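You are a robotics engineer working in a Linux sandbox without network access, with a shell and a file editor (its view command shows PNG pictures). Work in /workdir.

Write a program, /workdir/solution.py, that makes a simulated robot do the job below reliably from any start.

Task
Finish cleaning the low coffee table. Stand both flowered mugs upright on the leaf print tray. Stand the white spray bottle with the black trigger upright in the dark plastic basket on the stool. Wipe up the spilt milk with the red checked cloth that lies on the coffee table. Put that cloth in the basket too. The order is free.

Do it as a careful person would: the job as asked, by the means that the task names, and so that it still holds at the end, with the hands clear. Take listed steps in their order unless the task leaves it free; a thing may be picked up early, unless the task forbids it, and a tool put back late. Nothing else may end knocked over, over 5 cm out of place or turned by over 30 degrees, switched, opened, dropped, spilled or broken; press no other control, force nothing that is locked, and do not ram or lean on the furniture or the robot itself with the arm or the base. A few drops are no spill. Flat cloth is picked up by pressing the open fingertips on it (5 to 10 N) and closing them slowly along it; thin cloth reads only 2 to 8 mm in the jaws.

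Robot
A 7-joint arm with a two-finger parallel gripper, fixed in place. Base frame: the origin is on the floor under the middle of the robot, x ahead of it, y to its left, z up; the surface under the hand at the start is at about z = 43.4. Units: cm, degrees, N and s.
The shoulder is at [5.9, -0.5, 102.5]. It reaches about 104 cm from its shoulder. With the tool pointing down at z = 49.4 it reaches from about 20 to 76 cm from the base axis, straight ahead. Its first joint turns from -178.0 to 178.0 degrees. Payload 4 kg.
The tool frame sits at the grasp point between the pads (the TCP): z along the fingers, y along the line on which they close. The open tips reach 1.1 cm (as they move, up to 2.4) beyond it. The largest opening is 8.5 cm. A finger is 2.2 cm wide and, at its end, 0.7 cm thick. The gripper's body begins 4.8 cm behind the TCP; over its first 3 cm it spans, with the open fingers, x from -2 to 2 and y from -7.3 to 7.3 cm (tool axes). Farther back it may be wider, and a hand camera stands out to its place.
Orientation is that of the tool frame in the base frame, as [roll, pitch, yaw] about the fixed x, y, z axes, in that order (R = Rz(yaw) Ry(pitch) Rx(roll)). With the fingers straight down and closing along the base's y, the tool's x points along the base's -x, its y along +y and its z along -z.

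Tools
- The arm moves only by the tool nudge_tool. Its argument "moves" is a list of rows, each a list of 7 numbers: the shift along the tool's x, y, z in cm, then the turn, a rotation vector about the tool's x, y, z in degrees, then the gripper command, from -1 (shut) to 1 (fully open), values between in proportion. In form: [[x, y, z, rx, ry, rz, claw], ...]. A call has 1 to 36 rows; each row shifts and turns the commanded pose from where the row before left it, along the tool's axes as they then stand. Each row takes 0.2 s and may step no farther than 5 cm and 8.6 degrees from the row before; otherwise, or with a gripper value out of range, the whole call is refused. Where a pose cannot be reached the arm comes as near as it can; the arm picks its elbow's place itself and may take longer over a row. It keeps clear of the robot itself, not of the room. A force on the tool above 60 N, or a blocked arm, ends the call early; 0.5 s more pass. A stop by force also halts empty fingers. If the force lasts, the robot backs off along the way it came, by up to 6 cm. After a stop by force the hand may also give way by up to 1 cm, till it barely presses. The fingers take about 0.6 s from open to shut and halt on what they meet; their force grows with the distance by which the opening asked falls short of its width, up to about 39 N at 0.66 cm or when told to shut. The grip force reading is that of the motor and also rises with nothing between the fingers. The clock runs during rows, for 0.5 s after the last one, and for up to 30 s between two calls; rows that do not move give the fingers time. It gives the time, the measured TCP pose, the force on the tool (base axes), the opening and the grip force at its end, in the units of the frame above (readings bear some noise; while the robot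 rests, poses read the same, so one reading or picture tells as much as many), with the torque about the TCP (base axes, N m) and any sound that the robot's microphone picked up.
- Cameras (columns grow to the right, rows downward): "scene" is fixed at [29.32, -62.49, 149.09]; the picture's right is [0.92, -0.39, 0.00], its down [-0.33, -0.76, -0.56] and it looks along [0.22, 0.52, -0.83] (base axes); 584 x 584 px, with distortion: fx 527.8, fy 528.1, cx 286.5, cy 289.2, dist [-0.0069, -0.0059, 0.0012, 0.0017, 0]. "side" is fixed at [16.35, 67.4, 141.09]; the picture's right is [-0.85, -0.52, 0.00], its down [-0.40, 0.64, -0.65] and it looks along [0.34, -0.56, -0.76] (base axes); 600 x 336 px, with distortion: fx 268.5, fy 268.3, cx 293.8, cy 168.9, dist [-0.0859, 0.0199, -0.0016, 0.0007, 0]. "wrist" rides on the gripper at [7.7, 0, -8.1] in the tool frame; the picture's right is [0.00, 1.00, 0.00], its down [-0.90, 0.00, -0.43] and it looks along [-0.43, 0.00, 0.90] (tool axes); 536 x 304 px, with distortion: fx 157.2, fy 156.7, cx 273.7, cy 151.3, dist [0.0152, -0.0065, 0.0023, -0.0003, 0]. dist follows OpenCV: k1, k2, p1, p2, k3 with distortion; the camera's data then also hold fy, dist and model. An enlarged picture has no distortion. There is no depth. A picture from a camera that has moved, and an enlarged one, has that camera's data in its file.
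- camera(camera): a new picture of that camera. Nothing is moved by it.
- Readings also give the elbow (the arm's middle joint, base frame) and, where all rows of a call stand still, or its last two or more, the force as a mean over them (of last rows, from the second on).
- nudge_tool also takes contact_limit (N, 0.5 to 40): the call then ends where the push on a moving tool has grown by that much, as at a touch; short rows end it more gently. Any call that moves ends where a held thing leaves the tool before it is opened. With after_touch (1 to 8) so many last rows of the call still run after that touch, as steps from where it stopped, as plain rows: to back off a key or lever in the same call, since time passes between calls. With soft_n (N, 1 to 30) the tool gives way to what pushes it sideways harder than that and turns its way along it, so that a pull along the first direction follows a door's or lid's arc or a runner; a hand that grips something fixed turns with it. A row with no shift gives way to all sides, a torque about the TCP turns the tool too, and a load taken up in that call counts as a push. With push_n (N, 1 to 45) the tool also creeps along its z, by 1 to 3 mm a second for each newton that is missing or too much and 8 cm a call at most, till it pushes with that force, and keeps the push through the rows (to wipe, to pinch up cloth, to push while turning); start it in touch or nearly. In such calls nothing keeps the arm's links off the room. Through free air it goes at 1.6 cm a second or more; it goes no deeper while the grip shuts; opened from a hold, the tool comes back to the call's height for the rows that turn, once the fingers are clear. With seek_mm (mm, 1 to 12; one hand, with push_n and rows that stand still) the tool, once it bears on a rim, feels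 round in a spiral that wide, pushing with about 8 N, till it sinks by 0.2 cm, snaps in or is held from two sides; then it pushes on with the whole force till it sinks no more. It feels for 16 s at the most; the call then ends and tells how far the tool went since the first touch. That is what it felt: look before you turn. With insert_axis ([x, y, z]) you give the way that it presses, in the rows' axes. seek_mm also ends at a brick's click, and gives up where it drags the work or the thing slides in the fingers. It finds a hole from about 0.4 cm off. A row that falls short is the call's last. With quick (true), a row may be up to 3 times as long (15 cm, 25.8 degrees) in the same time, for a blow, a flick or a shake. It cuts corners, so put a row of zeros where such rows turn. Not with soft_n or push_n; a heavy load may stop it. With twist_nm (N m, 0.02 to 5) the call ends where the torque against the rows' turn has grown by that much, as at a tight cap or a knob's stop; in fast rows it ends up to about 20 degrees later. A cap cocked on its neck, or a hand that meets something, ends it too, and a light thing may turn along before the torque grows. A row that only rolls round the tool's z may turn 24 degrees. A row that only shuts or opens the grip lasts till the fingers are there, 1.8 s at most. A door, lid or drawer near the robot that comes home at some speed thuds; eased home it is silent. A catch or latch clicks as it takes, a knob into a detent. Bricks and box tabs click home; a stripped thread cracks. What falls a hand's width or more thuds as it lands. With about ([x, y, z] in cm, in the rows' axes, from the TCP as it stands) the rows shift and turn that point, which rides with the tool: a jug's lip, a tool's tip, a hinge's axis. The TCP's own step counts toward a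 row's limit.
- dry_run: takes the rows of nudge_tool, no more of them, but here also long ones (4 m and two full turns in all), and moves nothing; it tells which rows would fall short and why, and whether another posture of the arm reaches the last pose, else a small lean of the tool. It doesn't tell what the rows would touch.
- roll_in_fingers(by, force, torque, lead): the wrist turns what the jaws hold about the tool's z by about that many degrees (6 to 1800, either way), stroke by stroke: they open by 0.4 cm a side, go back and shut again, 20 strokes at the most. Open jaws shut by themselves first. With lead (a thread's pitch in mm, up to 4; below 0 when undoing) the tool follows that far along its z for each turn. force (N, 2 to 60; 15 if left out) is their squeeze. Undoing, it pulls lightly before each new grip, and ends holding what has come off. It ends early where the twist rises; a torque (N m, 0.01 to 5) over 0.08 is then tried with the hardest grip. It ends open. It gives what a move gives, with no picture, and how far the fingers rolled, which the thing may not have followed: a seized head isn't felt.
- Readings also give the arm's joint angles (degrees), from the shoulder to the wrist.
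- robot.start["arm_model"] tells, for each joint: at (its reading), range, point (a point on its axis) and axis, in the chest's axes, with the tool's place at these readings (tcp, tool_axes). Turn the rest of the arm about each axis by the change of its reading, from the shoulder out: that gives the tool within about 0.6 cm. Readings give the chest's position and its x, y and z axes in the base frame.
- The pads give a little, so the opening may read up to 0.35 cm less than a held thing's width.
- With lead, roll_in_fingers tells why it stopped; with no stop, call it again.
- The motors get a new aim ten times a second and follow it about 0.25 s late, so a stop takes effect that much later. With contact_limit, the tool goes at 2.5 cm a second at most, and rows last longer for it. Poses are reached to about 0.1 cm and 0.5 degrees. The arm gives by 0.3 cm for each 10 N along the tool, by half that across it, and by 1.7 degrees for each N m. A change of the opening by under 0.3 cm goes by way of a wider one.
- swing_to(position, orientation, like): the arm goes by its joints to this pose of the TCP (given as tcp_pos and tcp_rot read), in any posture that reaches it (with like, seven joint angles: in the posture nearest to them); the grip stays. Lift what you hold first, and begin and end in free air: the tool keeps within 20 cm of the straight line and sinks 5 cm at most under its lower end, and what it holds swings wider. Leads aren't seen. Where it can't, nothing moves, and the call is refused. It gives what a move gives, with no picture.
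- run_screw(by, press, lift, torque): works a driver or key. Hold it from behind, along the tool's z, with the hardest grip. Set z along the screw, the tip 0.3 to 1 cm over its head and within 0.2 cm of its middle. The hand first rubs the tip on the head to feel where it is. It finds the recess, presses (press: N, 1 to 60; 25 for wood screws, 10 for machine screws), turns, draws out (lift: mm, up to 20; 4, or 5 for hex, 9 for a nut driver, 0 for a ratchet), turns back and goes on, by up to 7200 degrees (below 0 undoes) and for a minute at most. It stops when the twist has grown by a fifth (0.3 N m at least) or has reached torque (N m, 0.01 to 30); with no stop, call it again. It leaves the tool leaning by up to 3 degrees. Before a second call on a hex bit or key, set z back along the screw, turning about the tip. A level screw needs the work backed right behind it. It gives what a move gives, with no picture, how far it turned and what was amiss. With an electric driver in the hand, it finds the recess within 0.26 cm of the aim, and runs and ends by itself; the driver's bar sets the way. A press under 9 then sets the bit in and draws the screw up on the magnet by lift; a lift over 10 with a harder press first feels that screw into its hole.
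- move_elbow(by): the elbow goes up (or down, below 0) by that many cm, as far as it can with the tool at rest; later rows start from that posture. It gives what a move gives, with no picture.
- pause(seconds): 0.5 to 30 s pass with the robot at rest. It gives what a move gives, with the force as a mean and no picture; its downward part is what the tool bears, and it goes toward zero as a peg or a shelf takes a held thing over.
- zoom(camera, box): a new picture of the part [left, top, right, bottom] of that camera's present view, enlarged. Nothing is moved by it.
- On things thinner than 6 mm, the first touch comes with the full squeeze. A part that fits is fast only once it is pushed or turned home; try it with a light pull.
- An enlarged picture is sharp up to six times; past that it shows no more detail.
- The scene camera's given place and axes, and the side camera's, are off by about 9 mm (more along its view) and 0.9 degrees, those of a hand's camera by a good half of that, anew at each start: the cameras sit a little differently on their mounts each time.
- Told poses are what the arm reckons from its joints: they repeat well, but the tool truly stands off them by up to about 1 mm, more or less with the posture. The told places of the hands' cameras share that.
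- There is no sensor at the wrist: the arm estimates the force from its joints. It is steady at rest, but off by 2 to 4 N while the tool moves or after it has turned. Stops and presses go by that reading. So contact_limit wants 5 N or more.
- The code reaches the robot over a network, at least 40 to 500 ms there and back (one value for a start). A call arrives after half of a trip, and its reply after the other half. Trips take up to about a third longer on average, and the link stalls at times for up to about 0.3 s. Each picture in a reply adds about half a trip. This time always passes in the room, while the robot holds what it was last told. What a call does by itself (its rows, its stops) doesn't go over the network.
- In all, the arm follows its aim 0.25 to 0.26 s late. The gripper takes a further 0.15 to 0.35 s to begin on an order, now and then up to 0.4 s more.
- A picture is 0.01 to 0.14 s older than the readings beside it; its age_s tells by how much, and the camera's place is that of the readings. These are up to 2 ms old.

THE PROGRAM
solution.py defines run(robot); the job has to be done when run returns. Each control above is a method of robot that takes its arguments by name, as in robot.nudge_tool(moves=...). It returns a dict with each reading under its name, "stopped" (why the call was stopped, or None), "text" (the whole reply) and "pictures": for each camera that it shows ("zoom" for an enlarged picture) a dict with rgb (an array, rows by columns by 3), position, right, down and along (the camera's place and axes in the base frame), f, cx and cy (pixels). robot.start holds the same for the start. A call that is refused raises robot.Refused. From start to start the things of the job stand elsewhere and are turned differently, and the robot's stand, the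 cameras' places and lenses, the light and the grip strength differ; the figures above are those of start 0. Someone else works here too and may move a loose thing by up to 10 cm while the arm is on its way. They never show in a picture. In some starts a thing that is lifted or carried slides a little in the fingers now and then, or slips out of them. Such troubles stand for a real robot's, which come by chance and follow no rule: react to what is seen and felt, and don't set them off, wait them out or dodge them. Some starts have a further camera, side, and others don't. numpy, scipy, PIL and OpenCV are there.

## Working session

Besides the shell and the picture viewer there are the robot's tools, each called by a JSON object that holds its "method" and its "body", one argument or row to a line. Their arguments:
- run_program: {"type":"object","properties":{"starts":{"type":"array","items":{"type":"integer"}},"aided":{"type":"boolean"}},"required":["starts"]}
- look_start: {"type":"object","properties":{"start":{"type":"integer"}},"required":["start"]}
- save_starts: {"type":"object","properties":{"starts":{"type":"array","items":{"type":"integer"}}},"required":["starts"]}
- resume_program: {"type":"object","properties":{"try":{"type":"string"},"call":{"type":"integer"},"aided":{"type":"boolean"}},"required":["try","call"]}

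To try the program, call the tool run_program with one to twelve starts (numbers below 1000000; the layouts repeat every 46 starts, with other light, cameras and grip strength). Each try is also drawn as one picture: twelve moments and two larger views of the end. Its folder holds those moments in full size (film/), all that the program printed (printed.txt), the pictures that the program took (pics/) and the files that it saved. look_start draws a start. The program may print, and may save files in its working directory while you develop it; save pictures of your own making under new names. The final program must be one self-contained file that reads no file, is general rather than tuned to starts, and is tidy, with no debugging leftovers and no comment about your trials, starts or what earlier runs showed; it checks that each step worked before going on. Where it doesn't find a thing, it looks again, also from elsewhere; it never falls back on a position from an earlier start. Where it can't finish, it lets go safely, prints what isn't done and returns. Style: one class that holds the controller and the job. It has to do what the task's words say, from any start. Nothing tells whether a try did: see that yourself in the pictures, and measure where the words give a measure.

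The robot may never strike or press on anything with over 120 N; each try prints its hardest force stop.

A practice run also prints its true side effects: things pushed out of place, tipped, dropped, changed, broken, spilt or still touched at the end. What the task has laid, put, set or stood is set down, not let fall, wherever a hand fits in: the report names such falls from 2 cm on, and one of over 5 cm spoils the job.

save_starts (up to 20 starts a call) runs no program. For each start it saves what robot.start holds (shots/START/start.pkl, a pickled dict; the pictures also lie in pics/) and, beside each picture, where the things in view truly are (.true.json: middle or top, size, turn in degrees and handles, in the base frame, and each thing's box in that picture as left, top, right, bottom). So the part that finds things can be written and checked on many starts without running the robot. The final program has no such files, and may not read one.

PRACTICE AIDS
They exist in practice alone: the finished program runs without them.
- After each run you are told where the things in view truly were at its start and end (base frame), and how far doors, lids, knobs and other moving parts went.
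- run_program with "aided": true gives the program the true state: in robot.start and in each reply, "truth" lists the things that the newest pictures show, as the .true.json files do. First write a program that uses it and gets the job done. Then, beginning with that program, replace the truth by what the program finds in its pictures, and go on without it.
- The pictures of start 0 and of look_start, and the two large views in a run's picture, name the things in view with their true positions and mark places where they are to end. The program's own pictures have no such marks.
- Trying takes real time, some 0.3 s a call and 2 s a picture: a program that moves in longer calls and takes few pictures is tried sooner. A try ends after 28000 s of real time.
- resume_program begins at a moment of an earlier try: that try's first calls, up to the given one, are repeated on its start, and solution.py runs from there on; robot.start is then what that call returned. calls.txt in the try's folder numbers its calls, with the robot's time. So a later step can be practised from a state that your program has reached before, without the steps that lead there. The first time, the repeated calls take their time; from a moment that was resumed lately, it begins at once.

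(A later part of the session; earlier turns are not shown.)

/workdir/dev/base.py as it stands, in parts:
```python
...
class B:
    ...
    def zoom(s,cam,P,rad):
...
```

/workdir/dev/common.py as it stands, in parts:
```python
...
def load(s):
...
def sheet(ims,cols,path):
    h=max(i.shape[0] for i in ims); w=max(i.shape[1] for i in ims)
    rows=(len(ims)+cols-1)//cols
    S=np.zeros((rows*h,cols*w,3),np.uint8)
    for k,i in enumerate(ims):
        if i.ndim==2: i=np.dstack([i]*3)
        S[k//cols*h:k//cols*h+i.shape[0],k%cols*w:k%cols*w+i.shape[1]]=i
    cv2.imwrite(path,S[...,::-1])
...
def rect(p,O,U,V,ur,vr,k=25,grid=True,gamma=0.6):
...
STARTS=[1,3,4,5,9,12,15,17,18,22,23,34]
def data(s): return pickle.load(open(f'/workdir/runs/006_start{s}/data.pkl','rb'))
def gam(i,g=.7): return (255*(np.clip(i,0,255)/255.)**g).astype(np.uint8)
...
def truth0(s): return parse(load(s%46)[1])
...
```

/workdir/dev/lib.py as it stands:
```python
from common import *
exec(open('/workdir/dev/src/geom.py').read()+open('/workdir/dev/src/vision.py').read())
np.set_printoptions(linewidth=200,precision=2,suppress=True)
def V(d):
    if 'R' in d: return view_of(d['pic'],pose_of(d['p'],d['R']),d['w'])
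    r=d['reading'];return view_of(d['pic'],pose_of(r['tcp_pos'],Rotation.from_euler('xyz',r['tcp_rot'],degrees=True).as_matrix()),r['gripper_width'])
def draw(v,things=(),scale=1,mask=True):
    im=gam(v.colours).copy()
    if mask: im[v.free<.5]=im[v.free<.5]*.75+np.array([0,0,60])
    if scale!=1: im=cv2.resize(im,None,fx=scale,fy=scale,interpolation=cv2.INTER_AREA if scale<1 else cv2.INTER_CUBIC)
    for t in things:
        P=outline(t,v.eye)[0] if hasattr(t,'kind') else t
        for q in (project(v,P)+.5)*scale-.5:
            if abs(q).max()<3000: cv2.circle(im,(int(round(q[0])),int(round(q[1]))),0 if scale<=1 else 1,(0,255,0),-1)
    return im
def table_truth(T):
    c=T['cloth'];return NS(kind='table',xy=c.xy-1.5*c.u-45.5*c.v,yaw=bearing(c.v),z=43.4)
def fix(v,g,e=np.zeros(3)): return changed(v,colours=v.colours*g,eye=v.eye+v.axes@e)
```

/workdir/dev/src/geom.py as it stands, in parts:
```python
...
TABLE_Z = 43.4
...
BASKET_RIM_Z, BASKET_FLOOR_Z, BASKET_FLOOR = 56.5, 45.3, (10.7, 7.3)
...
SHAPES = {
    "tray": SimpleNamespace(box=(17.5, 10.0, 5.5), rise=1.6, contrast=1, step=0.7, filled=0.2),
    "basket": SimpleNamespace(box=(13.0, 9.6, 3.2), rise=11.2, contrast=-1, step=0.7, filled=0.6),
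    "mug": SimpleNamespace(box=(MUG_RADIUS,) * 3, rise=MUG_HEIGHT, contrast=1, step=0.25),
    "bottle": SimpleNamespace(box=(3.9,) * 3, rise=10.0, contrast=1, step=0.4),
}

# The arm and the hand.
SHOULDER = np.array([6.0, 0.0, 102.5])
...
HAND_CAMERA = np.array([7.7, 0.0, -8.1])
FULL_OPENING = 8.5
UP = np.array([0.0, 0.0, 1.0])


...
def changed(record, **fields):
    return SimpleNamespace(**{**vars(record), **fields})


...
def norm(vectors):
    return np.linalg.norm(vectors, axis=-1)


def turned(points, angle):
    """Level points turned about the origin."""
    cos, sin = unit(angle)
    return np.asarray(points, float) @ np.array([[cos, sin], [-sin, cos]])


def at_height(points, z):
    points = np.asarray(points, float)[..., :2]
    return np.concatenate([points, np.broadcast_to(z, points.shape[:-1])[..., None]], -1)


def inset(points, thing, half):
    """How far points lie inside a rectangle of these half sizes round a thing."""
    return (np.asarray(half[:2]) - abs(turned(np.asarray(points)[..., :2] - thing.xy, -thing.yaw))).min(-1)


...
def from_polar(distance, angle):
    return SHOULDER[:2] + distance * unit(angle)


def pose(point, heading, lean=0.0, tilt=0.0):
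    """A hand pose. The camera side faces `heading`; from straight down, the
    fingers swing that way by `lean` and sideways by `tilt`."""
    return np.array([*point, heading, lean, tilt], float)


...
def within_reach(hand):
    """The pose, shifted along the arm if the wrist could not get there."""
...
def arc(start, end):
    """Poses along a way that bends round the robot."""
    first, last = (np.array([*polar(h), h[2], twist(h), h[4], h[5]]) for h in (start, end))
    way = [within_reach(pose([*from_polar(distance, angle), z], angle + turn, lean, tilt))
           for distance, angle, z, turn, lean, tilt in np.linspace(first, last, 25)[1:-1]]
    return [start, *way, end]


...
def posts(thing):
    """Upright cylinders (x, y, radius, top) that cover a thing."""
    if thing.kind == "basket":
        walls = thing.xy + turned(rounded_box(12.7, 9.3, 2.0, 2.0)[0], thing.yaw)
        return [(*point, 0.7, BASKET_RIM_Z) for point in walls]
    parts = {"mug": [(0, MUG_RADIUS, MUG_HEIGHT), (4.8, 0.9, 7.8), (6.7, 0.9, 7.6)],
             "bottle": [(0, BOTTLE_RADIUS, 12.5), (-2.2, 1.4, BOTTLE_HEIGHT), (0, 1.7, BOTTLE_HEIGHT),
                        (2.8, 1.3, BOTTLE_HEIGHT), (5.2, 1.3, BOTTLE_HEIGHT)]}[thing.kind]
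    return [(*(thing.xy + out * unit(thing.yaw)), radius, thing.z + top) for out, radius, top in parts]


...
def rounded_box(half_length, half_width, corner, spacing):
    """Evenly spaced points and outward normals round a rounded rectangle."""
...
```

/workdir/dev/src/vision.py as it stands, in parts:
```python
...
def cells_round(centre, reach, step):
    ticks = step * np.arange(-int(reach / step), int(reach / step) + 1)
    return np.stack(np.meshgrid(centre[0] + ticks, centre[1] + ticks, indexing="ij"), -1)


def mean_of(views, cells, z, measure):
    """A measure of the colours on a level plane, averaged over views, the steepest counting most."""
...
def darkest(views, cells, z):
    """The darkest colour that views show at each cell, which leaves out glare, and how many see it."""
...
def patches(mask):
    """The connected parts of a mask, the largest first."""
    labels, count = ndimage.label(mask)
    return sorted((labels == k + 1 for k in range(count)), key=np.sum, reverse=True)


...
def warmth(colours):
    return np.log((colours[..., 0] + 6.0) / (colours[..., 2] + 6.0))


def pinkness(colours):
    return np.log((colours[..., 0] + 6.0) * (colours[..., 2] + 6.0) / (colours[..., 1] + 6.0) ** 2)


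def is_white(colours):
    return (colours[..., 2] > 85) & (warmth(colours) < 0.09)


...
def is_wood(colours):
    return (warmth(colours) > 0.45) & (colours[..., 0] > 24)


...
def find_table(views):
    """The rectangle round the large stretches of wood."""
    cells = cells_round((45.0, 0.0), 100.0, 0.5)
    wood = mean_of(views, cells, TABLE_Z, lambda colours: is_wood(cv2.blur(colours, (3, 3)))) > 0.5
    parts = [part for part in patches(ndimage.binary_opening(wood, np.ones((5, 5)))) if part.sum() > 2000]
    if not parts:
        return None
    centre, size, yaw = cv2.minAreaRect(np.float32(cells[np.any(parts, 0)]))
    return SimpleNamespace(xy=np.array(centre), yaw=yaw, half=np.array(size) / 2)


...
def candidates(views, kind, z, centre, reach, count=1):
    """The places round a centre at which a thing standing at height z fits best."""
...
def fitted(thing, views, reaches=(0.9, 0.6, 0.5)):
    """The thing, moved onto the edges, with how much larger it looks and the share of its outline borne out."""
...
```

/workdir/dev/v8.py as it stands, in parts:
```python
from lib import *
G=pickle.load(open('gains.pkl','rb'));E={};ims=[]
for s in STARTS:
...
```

View /workdir/dev/a.png

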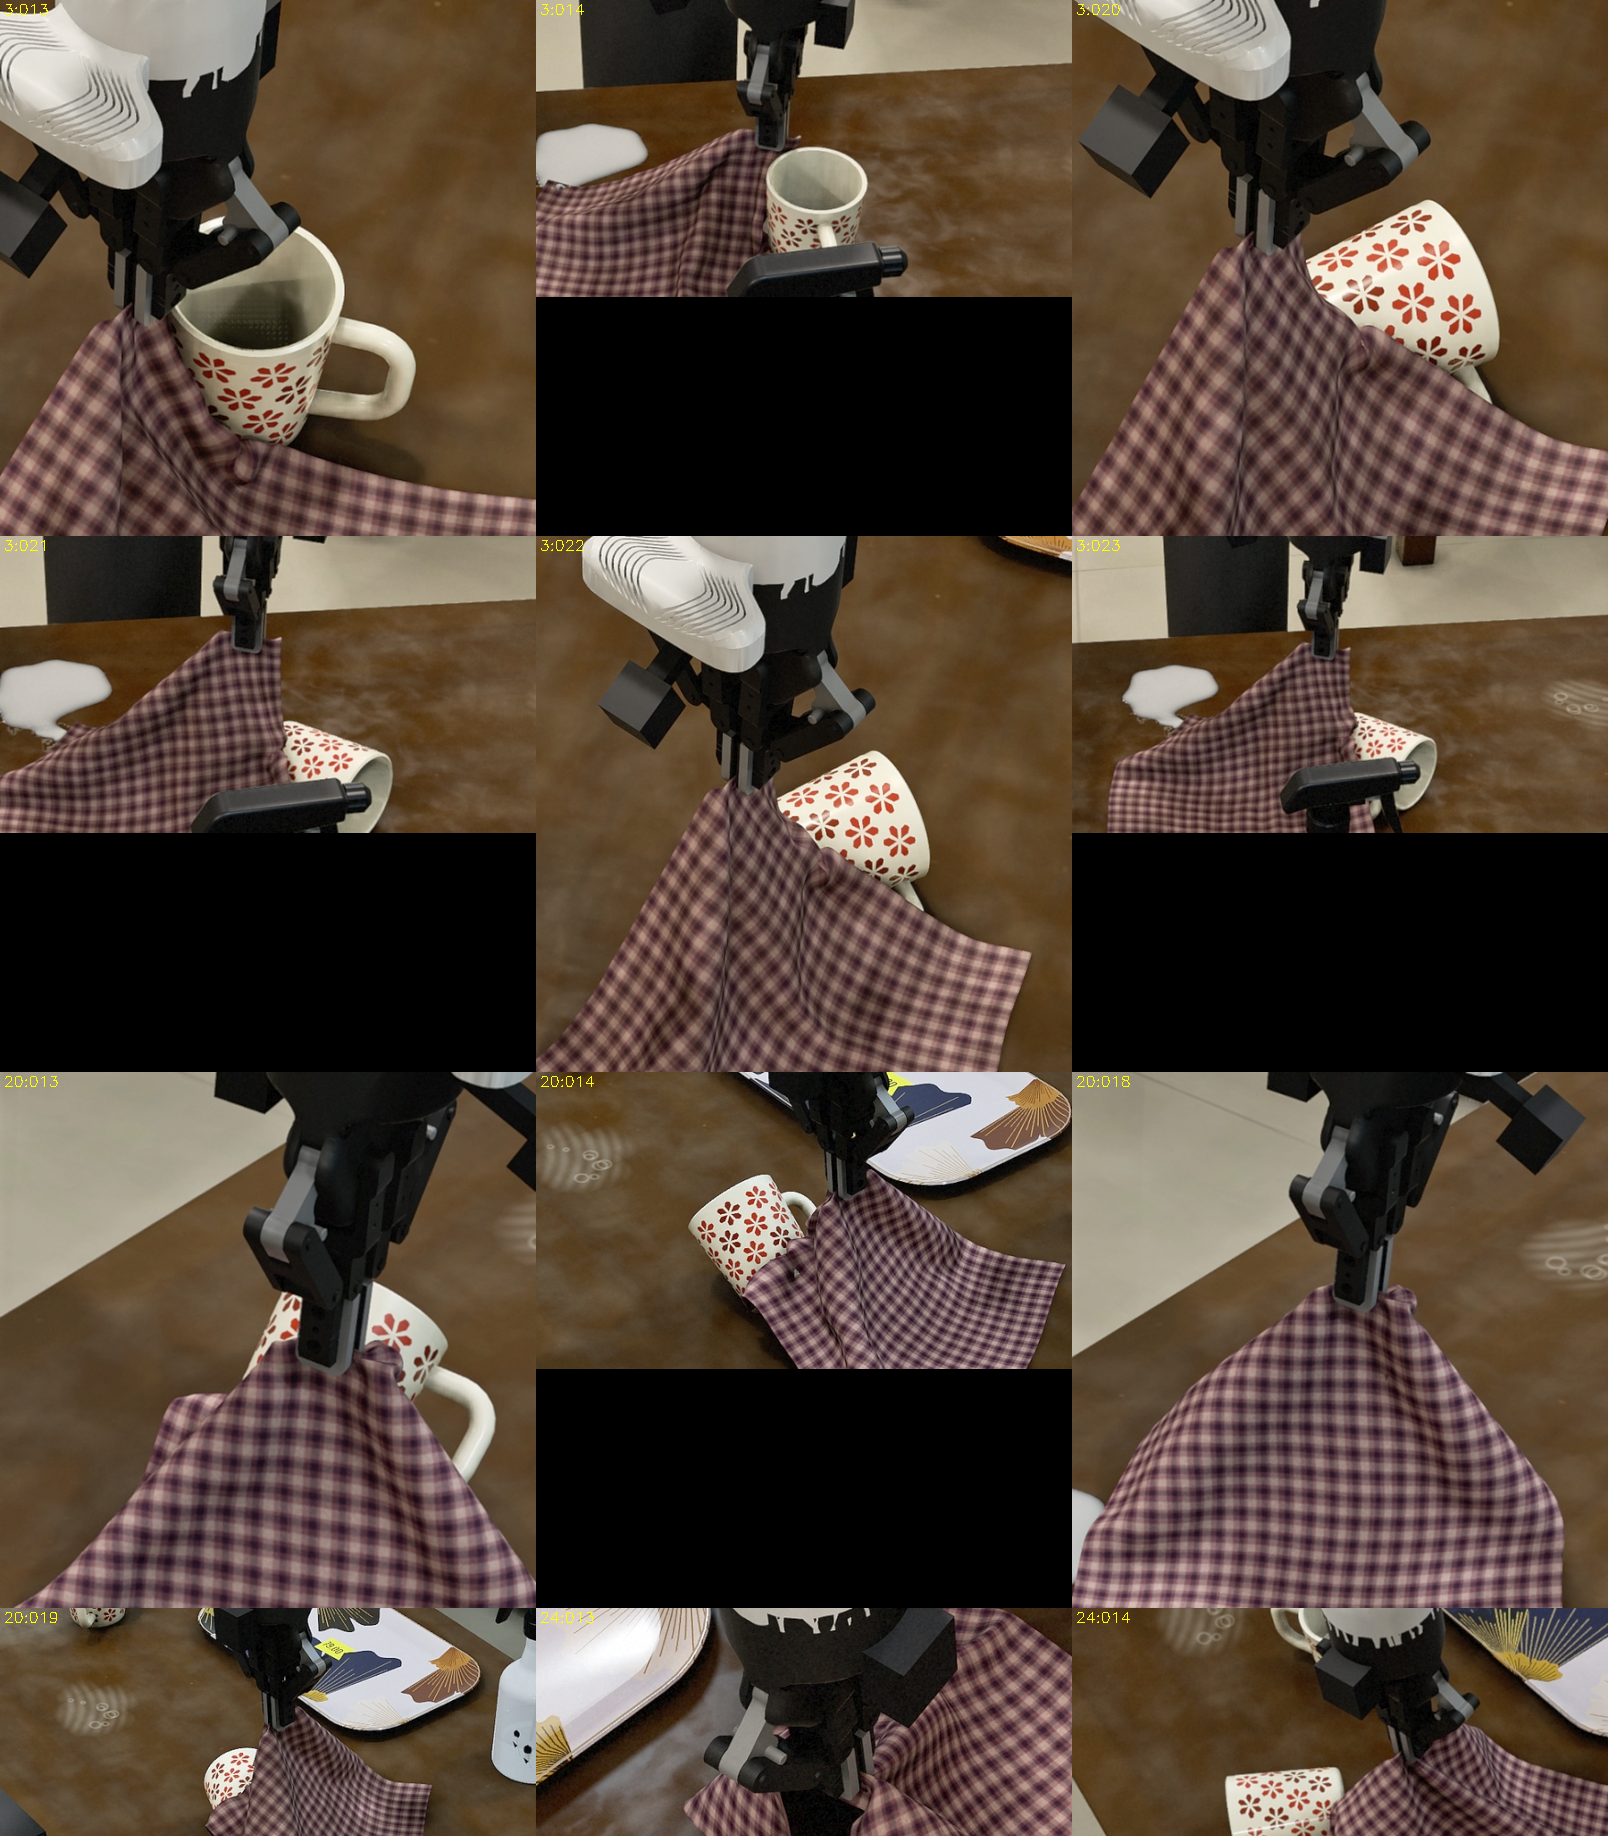

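```bash
cd /workdir/dev; cat > v10.py <<'E'
from lib import *
ims=[]
for d in data(3):
    if d['tag'] in('mug','cal'): ims.append(cv2.resize(gam(d['pic']['rgb'][53:253,168:368],.5),(320,320),interpolation=cv2.INTER_CUBIC))
ims=ims[2:]
for d in data(23):
    if d['tag'] in('mug','cal'): ims.append(cv2.resize(gam(d['pic']['rgb'][3:303,118:418],.5),(320,320),interpolation=cv2.INTER_CUBIC))
ims=ims[:2]+ims[3:]
for s in (0,3,20,24):
    fs=sorted(glob.glob(f'/workdir/runs/016_start{s}/pics/*zoom.png'))
    for k in(0,3,6,8,9):
        i=cv2.imread(fs[k])[...,::-1];h,w=i.shape[:2];i=i[:,(w-h)//2:(w+h)//2]
        ims.append(cv2.resize(gam(i,.6),(320,320),interpolation=cv2.INTER_AREA))
sheet(ims,5,'a.png')
E
python3 v10.py
```

```text
(no output)
```

View /workdir/dev/a.png

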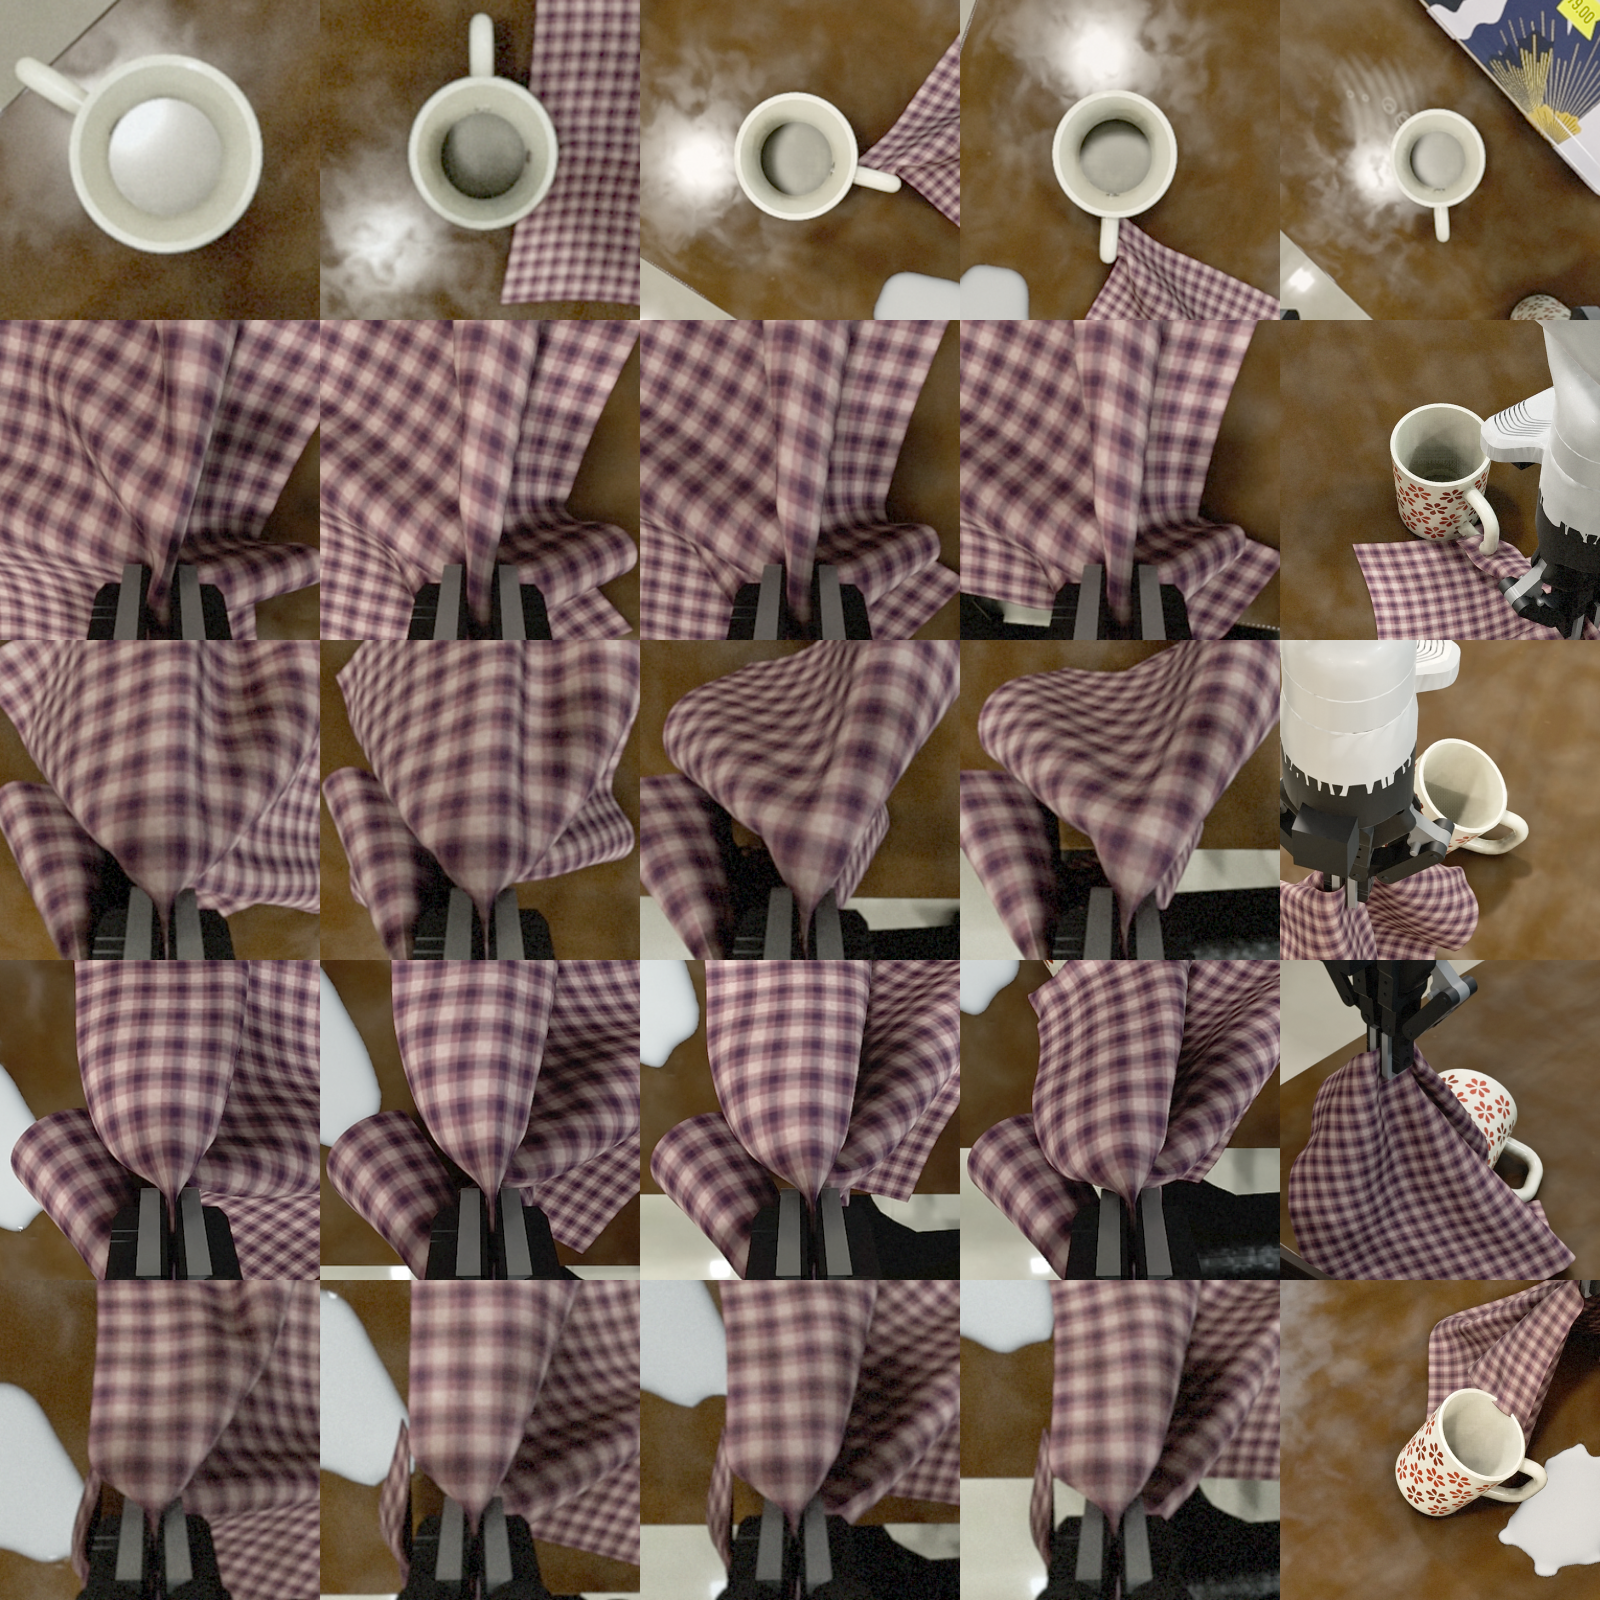

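```bash
cd /workdir; grep -h -i -m2 "fall short" runs/*/printed.txt runs/*/log.txt | cut -c1-420 | sort -u | head -8; cd dev; cat > v11.py <<'E'
from lib import *
d,_=load(0);print(d['arm_model'] if 0 else [j.get('range') for j in d['arm_model']['joints']] if 'joints' in d['arm_model'] else d['arm_model'])
ims=[]
for s,c in((0,'scene'),(0,'side'),(4,'scene'),(4,'side'),(1,'scene'),(1,'side')):
    p=load(s)[0]['pictures'][c]
    ims.append(rect(p,[0,0,74],[1,0,0],[0,1,0],(-25,25),(-25,25),k=8,gamma=.5))
sheet(ims,3,'a.png')
E
python3 v11.py
```

```text
{'stopped': None, 'text': 'would fall short: row 1 (row 1: joint 2 at its end (1 is at the shoulder); short by 25.5 cm and 0.0 degrees; no clear posture reaches the last pose from here)', 'would fall short': 'row 1 (row 1: joint 2 at its end (1 is at the shoulder); short by 25.5 cm and 0.0 degrees; no clear posture reaches the last pose from here)', 'truth': [{'name': 'flowered mug', 'centre': [43.1, 44.7, 47.7], 'si
{'at': [-13.56, 43.43, -45.2, 92.94, 34.88, 58.58, 137.44], 'range': [[-175.0, 175.0], [-126.0, 126.0], [-175.0, 175.0], [2.0, 145.0], [-175.0, 175.0], [-117.0, 117.0], [-175.0, 175.0]], 'point': [[6.0, 0.0, -12.84], [5.87, -0.52, 0.0], [19.78, -4.53, 15.28], [33.63, -7.41, 30.87], [46.52, 5.13, 20.32], [53.17, 11.26, 14.8], [53.16, 11.27, -1.95]], 'axis': [[0.0, 0.0, 1.0], [0.2345, 0.9721, 0.0], [-0.6683, 0.1612, -0.7262], [-0.3357, 0.8058, 0.4878], [-0.6287, -0.5773, 0.5211], [-0.6765, 0.7364, -0.0004], [-0.0004, 0.0001, 1.0]], 'slides': [False, False, False, False, False, False, False], 'tcp': [53.17, 11.27, -16.15], 'tool_axes': [[-1.0, -0.0002, -0.0004], [-0.0002, 1.0, -0.0001], [0.0004, -0.0001, -1.0]]}
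```

View /workdir/dev/a.png

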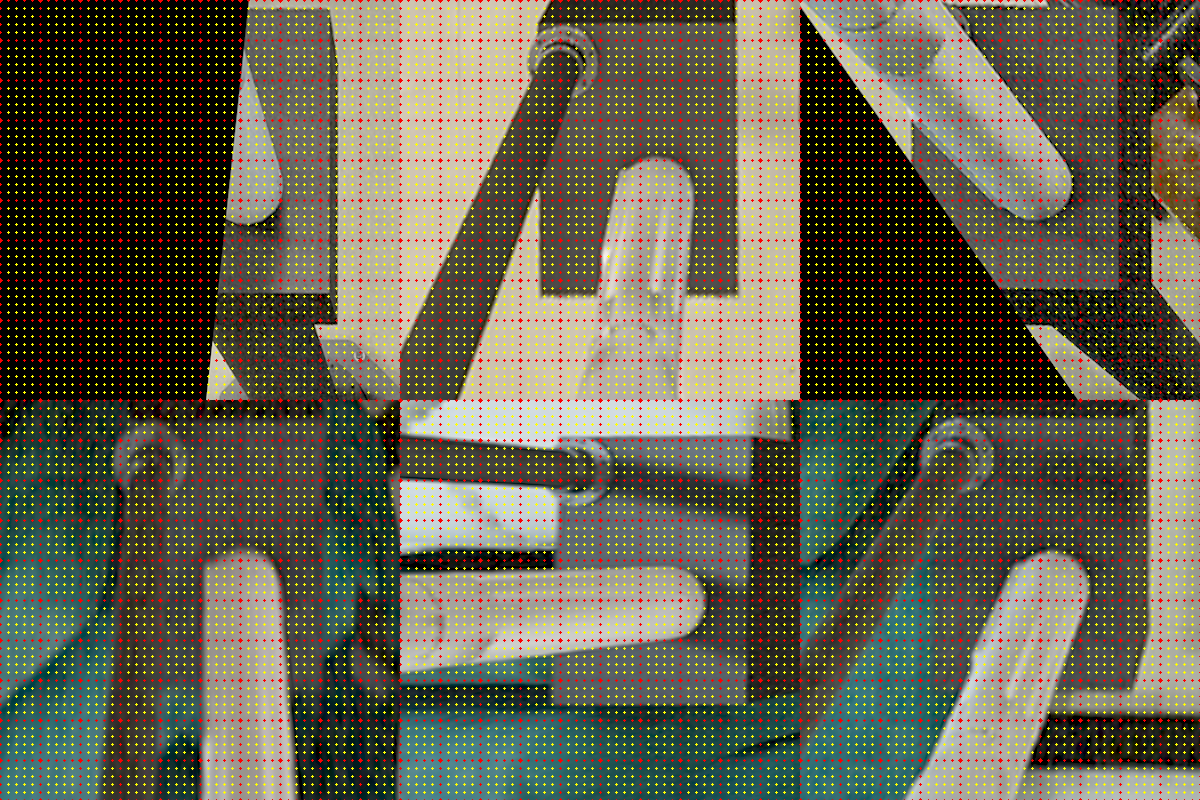

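```bash
cd /workdir/dev; grep -h -o "'would fall short': '[^']*'" ../runs/*/printed.txt | sort | uniq -c | sort -rn | head -3; grep -rh -i "dry" ../runs/00[1-6]*/printed.txt ../runs/00[1-6]*/calls.txt | cut -c1-200 | head -5
python3 - <<'E'
p='/workdir/dev/src/geom.py';s=open(p).read()
s=s.replace('''    way = [within_reach(pose([*from_polar(distance, angle), z], angle + turn, lean, tilt))
           for distance, angle, z, turn, lean, tilt in np.linspace(first, last, 25)[1:-1]]
''','''    steps = np.linspace(first, last, 25)[1:-1]
    wide = np.minimum(*(end[0] + 0.5 * abs(steps[:, 1] - end[1]) for end in (first, last)))
    steps[:, 0] = np.maximum(steps[:, 0], np.minimum(wide, 38.0))
    way = [within_reach(pose([*from_polar(distance, angle), z], angle + turn, lean, tilt))
           for distance, angle, z, turn, lean, tilt in steps]
''')
s=s.replace('''    if thing.kind == "basket":
        walls = thing.xy + turned(rounded_box(12.7, 9.3, 2.0, 2.0)[0], thing.yaw)
        return [(*point, 0.7, BASKET_RIM_Z) for point in walls]
''','''    if thing.kind in ("tray", "basket", "stand"):
        shape = SHAPES[thing.kind]
        points, normals = rounded_box(*shape.box, 1.5)
        return [(*point, 0.6, thing.z + shape.rise) for point in thing.xy + turned(points - 0.4 * normals, thing.yaw)]
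''')
s=s.replace('''    "bottle": SimpleNamespace(box=(3.9,) * 3, rise=10.0, contrast=1, step=0.4),
''','''    "bottle": SimpleNamespace(box=(3.9,) * 3, rise=10.0, contrast=1, step=0.4),
    "collar": SimpleNamespace(box=(1.7,) * 3, rise=17.0, contrast=-1),
    "stand": SimpleNamespace(box=(12.5, 17.5, 0.5), rise=74.5),
''')
s=s.replace('''FULL_OPENING = 8.5
''','''FULL_OPENING = 8.5
STAND = SimpleNamespace(kind="stand", xy=np.array([4.2, 5.2]), yaw=0.0, z=0.0)
''')
open(p,'w').write(s)
E
cat >> src/vision.py <<'E'


def sightings(views, kind, z, centre, reach):
    """The upright things of a kind that close views show round a centre, the clearest first."""
    found = []
    for thing in candidates(views, kind, z, centre, reach, 8 if kind == "bottle" else 3):
        if thing.score < (0.4 if kind == "mug" else 0.12):
            break
        thing = fitted(thing, views, (2.0, 1.2, 0.7, 0.5) if kind == "bottle" else (0.9, 0.6, 0.5))
        if thing.support > 0.45 and abs(thing.growth) < (0.25 if kind in ("mug", "bottle") else 0.5):
            if kind in ("mug", "bottle"):
                thing.yaw = (handle_direction if kind == "mug" else nozzle_direction)(views, thing)
            found.append(thing)
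    return sorted(found, key=lambda thing: -thing.support - (kind != "bottle") * 2 * thing.score)


def bottle_lean(views, bottle):
    """How far the bottle leans, told by where its collar is seen from above."""
    collar = fitted(changed(bottle, kind="collar"), views, (0.9, 0.6, 0.4, 0.3))
    if collar.support < 0.25:
        return 90.0
    return np.degrees(np.arctan2(norm(collar.xy - bottle.xy), SHAPES["collar"].rise - SHAPES["bottle"].rise))


def is_cloth(colours):
    return (pinkness(colours) > 0.17) & (colours[..., 0] > 1.15 * colours[..., 1] + 3) & (warmth(colours) < 0.8)


def cloth_cells(views, cells, z):
    """Which cells of a level plane show the checked cloth."""
    shares = mean_of(views, cells, z, lambda colours: is_cloth(cv2.blur(colours, (3, 3))))
    return ndimage.binary_opening(cv2.blur(shares, (3, 3)) > 0.45, np.ones((3, 3)))


def find_cloth(views, centre, reach, tray):
    """The cloth as it lies: its middle, the points it covers, and how far each is from its hem."""
    cells = cells_round(centre, reach, 0.4)
    mask = cloth_cells(views, cells, TABLE_Z + 0.3)
    parts = patches(mask)
    if not parts or parts[0].sum() * 0.4 ** 2 < 50:
        return None
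    mask = ndimage.binary_fill_holes(parts[0])
    depth = 0.4 * ndimage.distance_transform_edt(mask)
    return SimpleNamespace(kind="cloth", xy=cells[mask].mean(0), points=cells[mask], depth=depth[mask])


def find_milk(views, centre, reach, table, things):
    """The points of the table that two or more views all show white, where none of the things stands."""
    step = 0.4 if reach > 30 else 0.15
    cells = cells_round(centre, reach, step)
    colours, count = darkest(views, cells, TABLE_Z + 0.1)
    mask = is_white(colours) & (count > 1) & (inset(cells, table, table.half) > 1.0)
    for thing in things:
        mask &= inset(cells, thing, SHAPES[thing.kind].box) < -2.0
    points = cells[ndimage.binary_opening(mask, np.ones((3, 3)))]
    return SimpleNamespace(kind="milk", points=points, area=len(points) * step ** 2)
E
cat > v12.py <<'E'
from lib import *
G=pickle.load(open('gains.pkl','rb'));E=pickle.load(open('err.pkl','rb'));ims=[]
for s in STARTS:
    D=data(s);T=truth0(s);c=T['cloth']
    vs=[fix(V(d),G[s],E[s]) for d in D if d['tag']=='survey'];tb=find_table(vs)
    cl=find_cloth(vs,tb.xy,65,None);m=find_milk(vs,tb.xy,65,tb,T['mug']+[T['tray'],T['bottle']])
    cor=tb.xy+turned(np.array([(1,1),(1,-1),(-1,-1),(-1,1)])*tb.half,tb.yaw)-c.xy;cor=np.c_[cor@c.u,cor@c.v];cor=cor[np.argsort(cor@[1,10])]
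    v=[fix(V(d),G[s],E[s]) for d in D if d['tag']=='cloth'];c2=find_cloth(v,c.xy,28,None)
    vb=[fix(V(d),G[s],E[s]) for d in D if d['tag']=='bottle'];B=sightings(vb,'bottle',43.4,T['bottle'].xy,14);b=B[0]
    co=fitted(changed(b, kind="collar"), vb, (0.9, 0.6, 0.4, 0.3))
    print(s,cor[2:].round(1).ravel(),'cloth',(cl.xy-c.xy).round(1),round(len(cl.points)*.16),(c2.xy-c.xy).round(1),round(len(c2.points)*.16),'milk',(m.points.mean(0)-c.milk).round(1),round(m.area),'far',norm(m.points-c.milk).max().round(1),'bottle',[round(x.support,2) for x in B],'lean %.1f sup %.2f g %.2f'%(bottle_lean(vb,b),co.support,co.growth),'gap',[round(norm(c2.points-t.xy).min(),1) for t in T['mug']+[b]])
    ims.append(draw(v[0],[at_height(c2.points[c2.depth<.5],43.7)],.75))
sheet(ims,4,'a.png')
E
python3 v12.py 2>&1 | sed 's/np.float64//g'
```

```text
      1 'would fall short': 'row 1 (row 1: joint 2 at its end (1 is at the shoulder); short by 25.5 cm and 0.0 degrees; no clear posture reaches the last pose from here)'
22 37.9 s dry_run
1 [-31.2  16.1  28.6  15.6] cloth [-0.   0.4] 703 [-0.   0.3] 680 milk [-0.4 -0.6] 39 far 5.1 bottle [(0.7)] lean 1.8 sup 0.43 g -0.01 gap [(18.1), (11.2), (13.5)]
Traceback (most recent call last):
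  File "/workdir/dev/v12.py", line 11, in <module>
    print(s,cor[2:].round(1).ravel(),'cloth',(cl.xy-c.xy).round(1),round(len(cl.points)*.16),(c2.xy-c.xy).round(1),round(len(c2.points)*.16),'milk',(m.points.mean(0)-c.milk).round(1),round(m.area),'far',norm(m.points-c.milk).max().round(1),'bottle',[round(x.support,2) for x in B],'lean %.1f sup %.2f g %.2f'%(bottle_lean(vb,b),co.support,co.growth),'gap',[round(norm(c2.points-t.xy).min(),1) for t in T['mug']+[b]])
                                              ^^^^^
AttributeError: 'NoneType' object has no attribute 'xy'
```

```bash
cd /workdir/dev; cat > v13.py <<'E'
from lib import *
G=pickle.load(open('gains.pkl','rb'));E=pickle.load(open('err.pkl','rb'));ims=[]
for s in STARTS:
    D=data(s);vs=[fix(V(d),G[s],E[s]) for d in D if d['tag']=='survey']
    cells = cells_round((45.0, 0.0), 100.0, 0.5)
    wood = mean_of(vs, cells, TABLE_Z, lambda colours: is_wood(cv2.blur(colours, (3, 3))))
    ims.append(np.uint8(np.dstack([wood*255,(wood>.5)*160,cloth_cells(vs,cells,43.7)*255]))[::-1,::-1][20:340])
sheet(ims,4,'a.png')
E
python3 v13.py
```

```text
(no output)
```

View /workdir/dev/a.png

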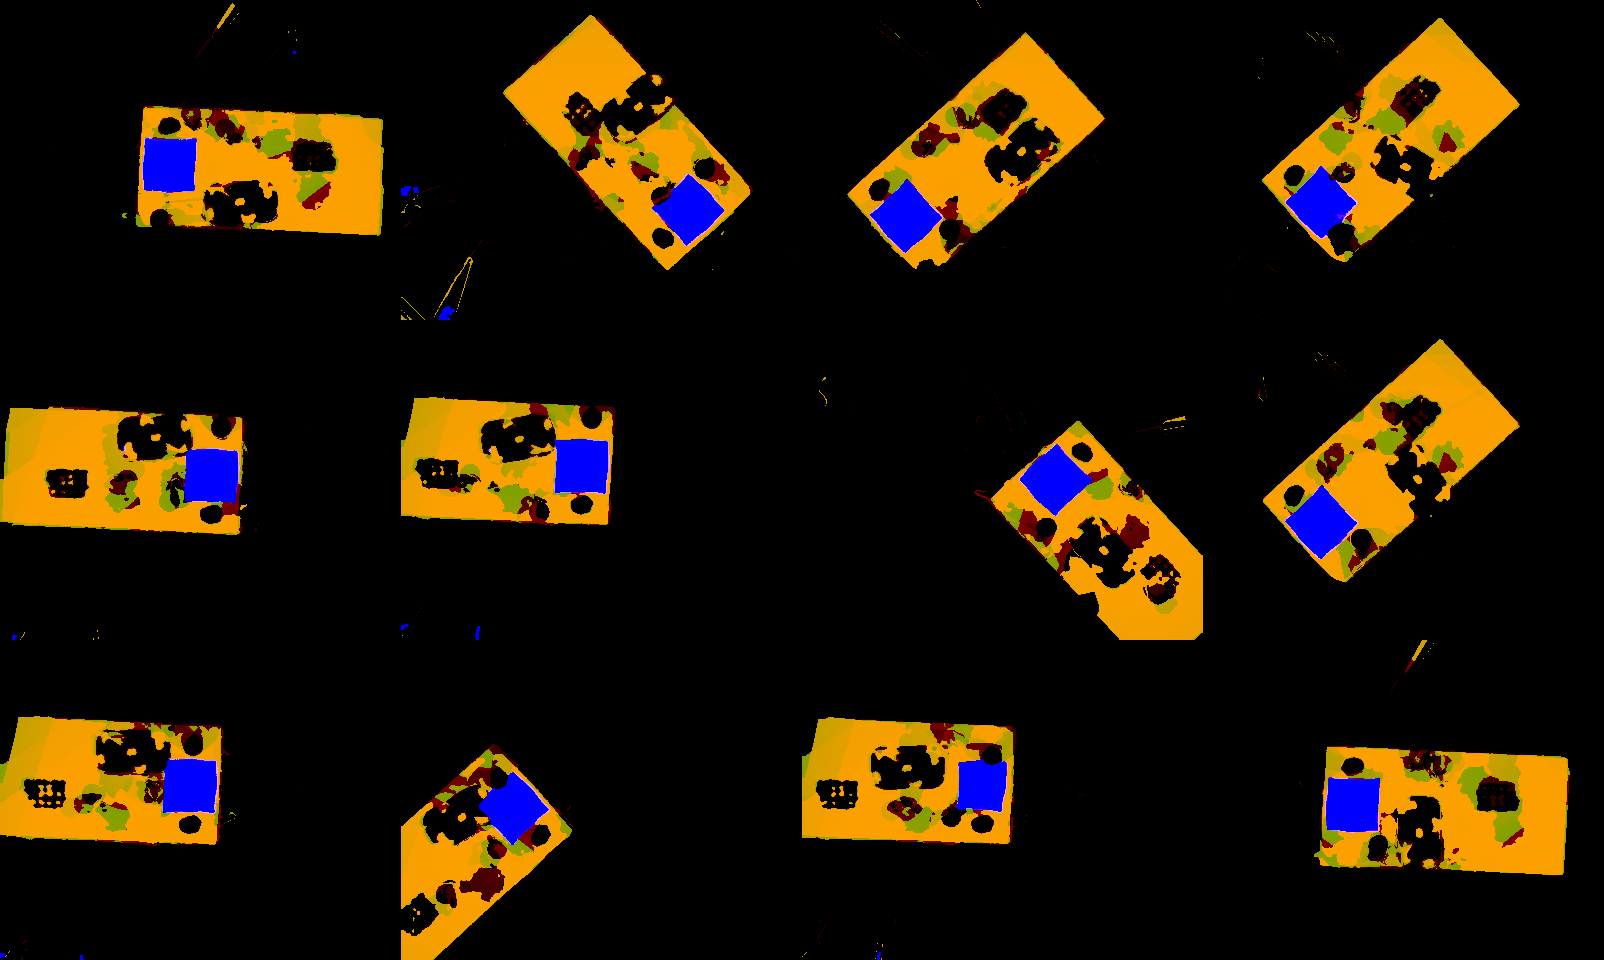

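```bash
cd /workdir/dev; python3 - <<'E'
p='src/vision.py';s=open(p).read()
a=s.index('    parts = [part for part in patches(ndimage.binary_opening(wood');b=s.index('    return SimpleNamespace(xy=np.array(centre)')
s=s[:a]+'''    wood = ndimage.binary_opening(wood, np.ones((5, 5)))
    parts = patches(ndimage.maximum_filter(wood, 21))
    if not parts or (wood & parts[0]).sum() < 6000:
        return None
    centre, size, yaw = cv2.minAreaRect(np.float32(cells[wood & parts[0]]))
'''+s[b:]
s=s.replace('def find_cloth(views, centre, reach, tray):','def find_cloth(views, centre, reach):')
open(p,'w').write(s)
E
sed -i 's/,65,None)/,65)/; s/,28,None)/,28)/' v12.py; python3 v12.py 2>&1 | sed 's/np.float64//g'
```

```text
1 [-31.2  16.1  29.2  15.6] cloth [-0.1  0.4] 702 [-0.   0.3] 680 milk [-0.5 -0.6] 39 far 5.2 bottle [(0.7)] lean 1.8 sup 0.43 g -0.01 gap [(18.1), (11.2), (13.5)]
3 [-34.8  16.2  28.9  16.1] cloth [ 0.  -0.6] 684 [-0.1 -0.3] 671 milk [0.8 0.6] 45 far 5.2 bottle [(0.79)] lean 0.4 sup 0.55 g -0.05 gap [(44.0), (3.0), (7.3)]
4 [-29.7  16.5  29.6  15. ] cloth [0.  0.1] 711 [-0.2  0.1] 683 milk [ 0.8 -1.2] 53 far 6.2 bottle [(0.62)] lean 90.0 sup 0.23 g 0.05 gap [(40.7), (17.7), (6.7)]
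5 [-30.2  16.2  29.7  13.9] cloth [0.1 0.2] 698 [0.  0.3] 661 milk [ 1.3 -1.2] 55 far 6.4 bottle [(0.77)] lean 0.4 sup 0.52 g -0.06 gap [(30.7), (6.4), (4.4)]
9 [-30.2  16.   29.2  15.2] cloth [ 0.3 -0.5] 702 [ 0.  -0.5] 667 milk [0.4 0.3] 59 far 5.3 bottle [(0.79)] lean 0.9 sup 0.59 g -0.06 gap [(29.1), (6.1), (11.3)]
12 [-31.6  15.3  29.1  14.9] cloth [-0.1  0. ] 717 [-0.2 -0.1] 683 milk [0.1 1. ] 58 far 5.9 bottle [(0.83)] lean 0.5 sup 0.57 g -0.04 gap [(41.7), (11.9), (10.7)]
15 [-31.3  16.7  28.8  15.8] cloth [0.2 0.5] 705 [0.1 0.4] 678 milk [-0.9  0.1] 44 far 5.5 bottle [(0.74)] lean 1.2 sup 0.48 g 0.08 gap [(59.6), (18.9), (6.8)]
17 [-33.6  15.4  29.1  14.1] cloth [-0.1  0. ] 721 [-0.2  0.1] 685 milk [ 0.6 -0.8] 57 far 6.1 bottle [(0.63)] lean 1.1 sup 0.32 g -0.00 gap [(49.0), (9.8), (6.6)]
18 [-32.3  14.5  28.9  14.8] cloth [0.1 0.1] 707 [ 0.1 -0.1] 688 milk [-0.   1.7] 49 far 6.0 bottle [(0.79)] lean 0.2 sup 0.64 g -0.02 gap [(36.6), (3.7), (6.4)]
22 [-30.7  15.2  29.5  14.1] cloth [-0.2  0. ] 684 [-0.2 -0.2] 653 milk [-1.9  2.1] 35 far 6.3 bottle [(0.73)] lean 0.6 sup 0.61 g -0.01 gap [(37.7), (8.4), (4.2)]
23 [-32.7  14.2  27.9  17.2] cloth [ 0.2 -0.4] 577 [ 0.1 -0.5] 558 milk [ 0.5 -0.7] 59 far 5.6 bottle [(0.77)] lean 0.5 sup 0.59 g -0.05 gap [(23.8), (3.9), (3.7)]
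34 [-31.   17.2  29.1  16.6] cloth [-0.   0.1] 704 [-0.1  0.3] 685 milk [-0.2 -1. ] 47 far 5.8 bottle [(0.65)] lean 0.4 sup 0.45 g -0.00 gap [(29.7), (21.9), (6.7)]
```

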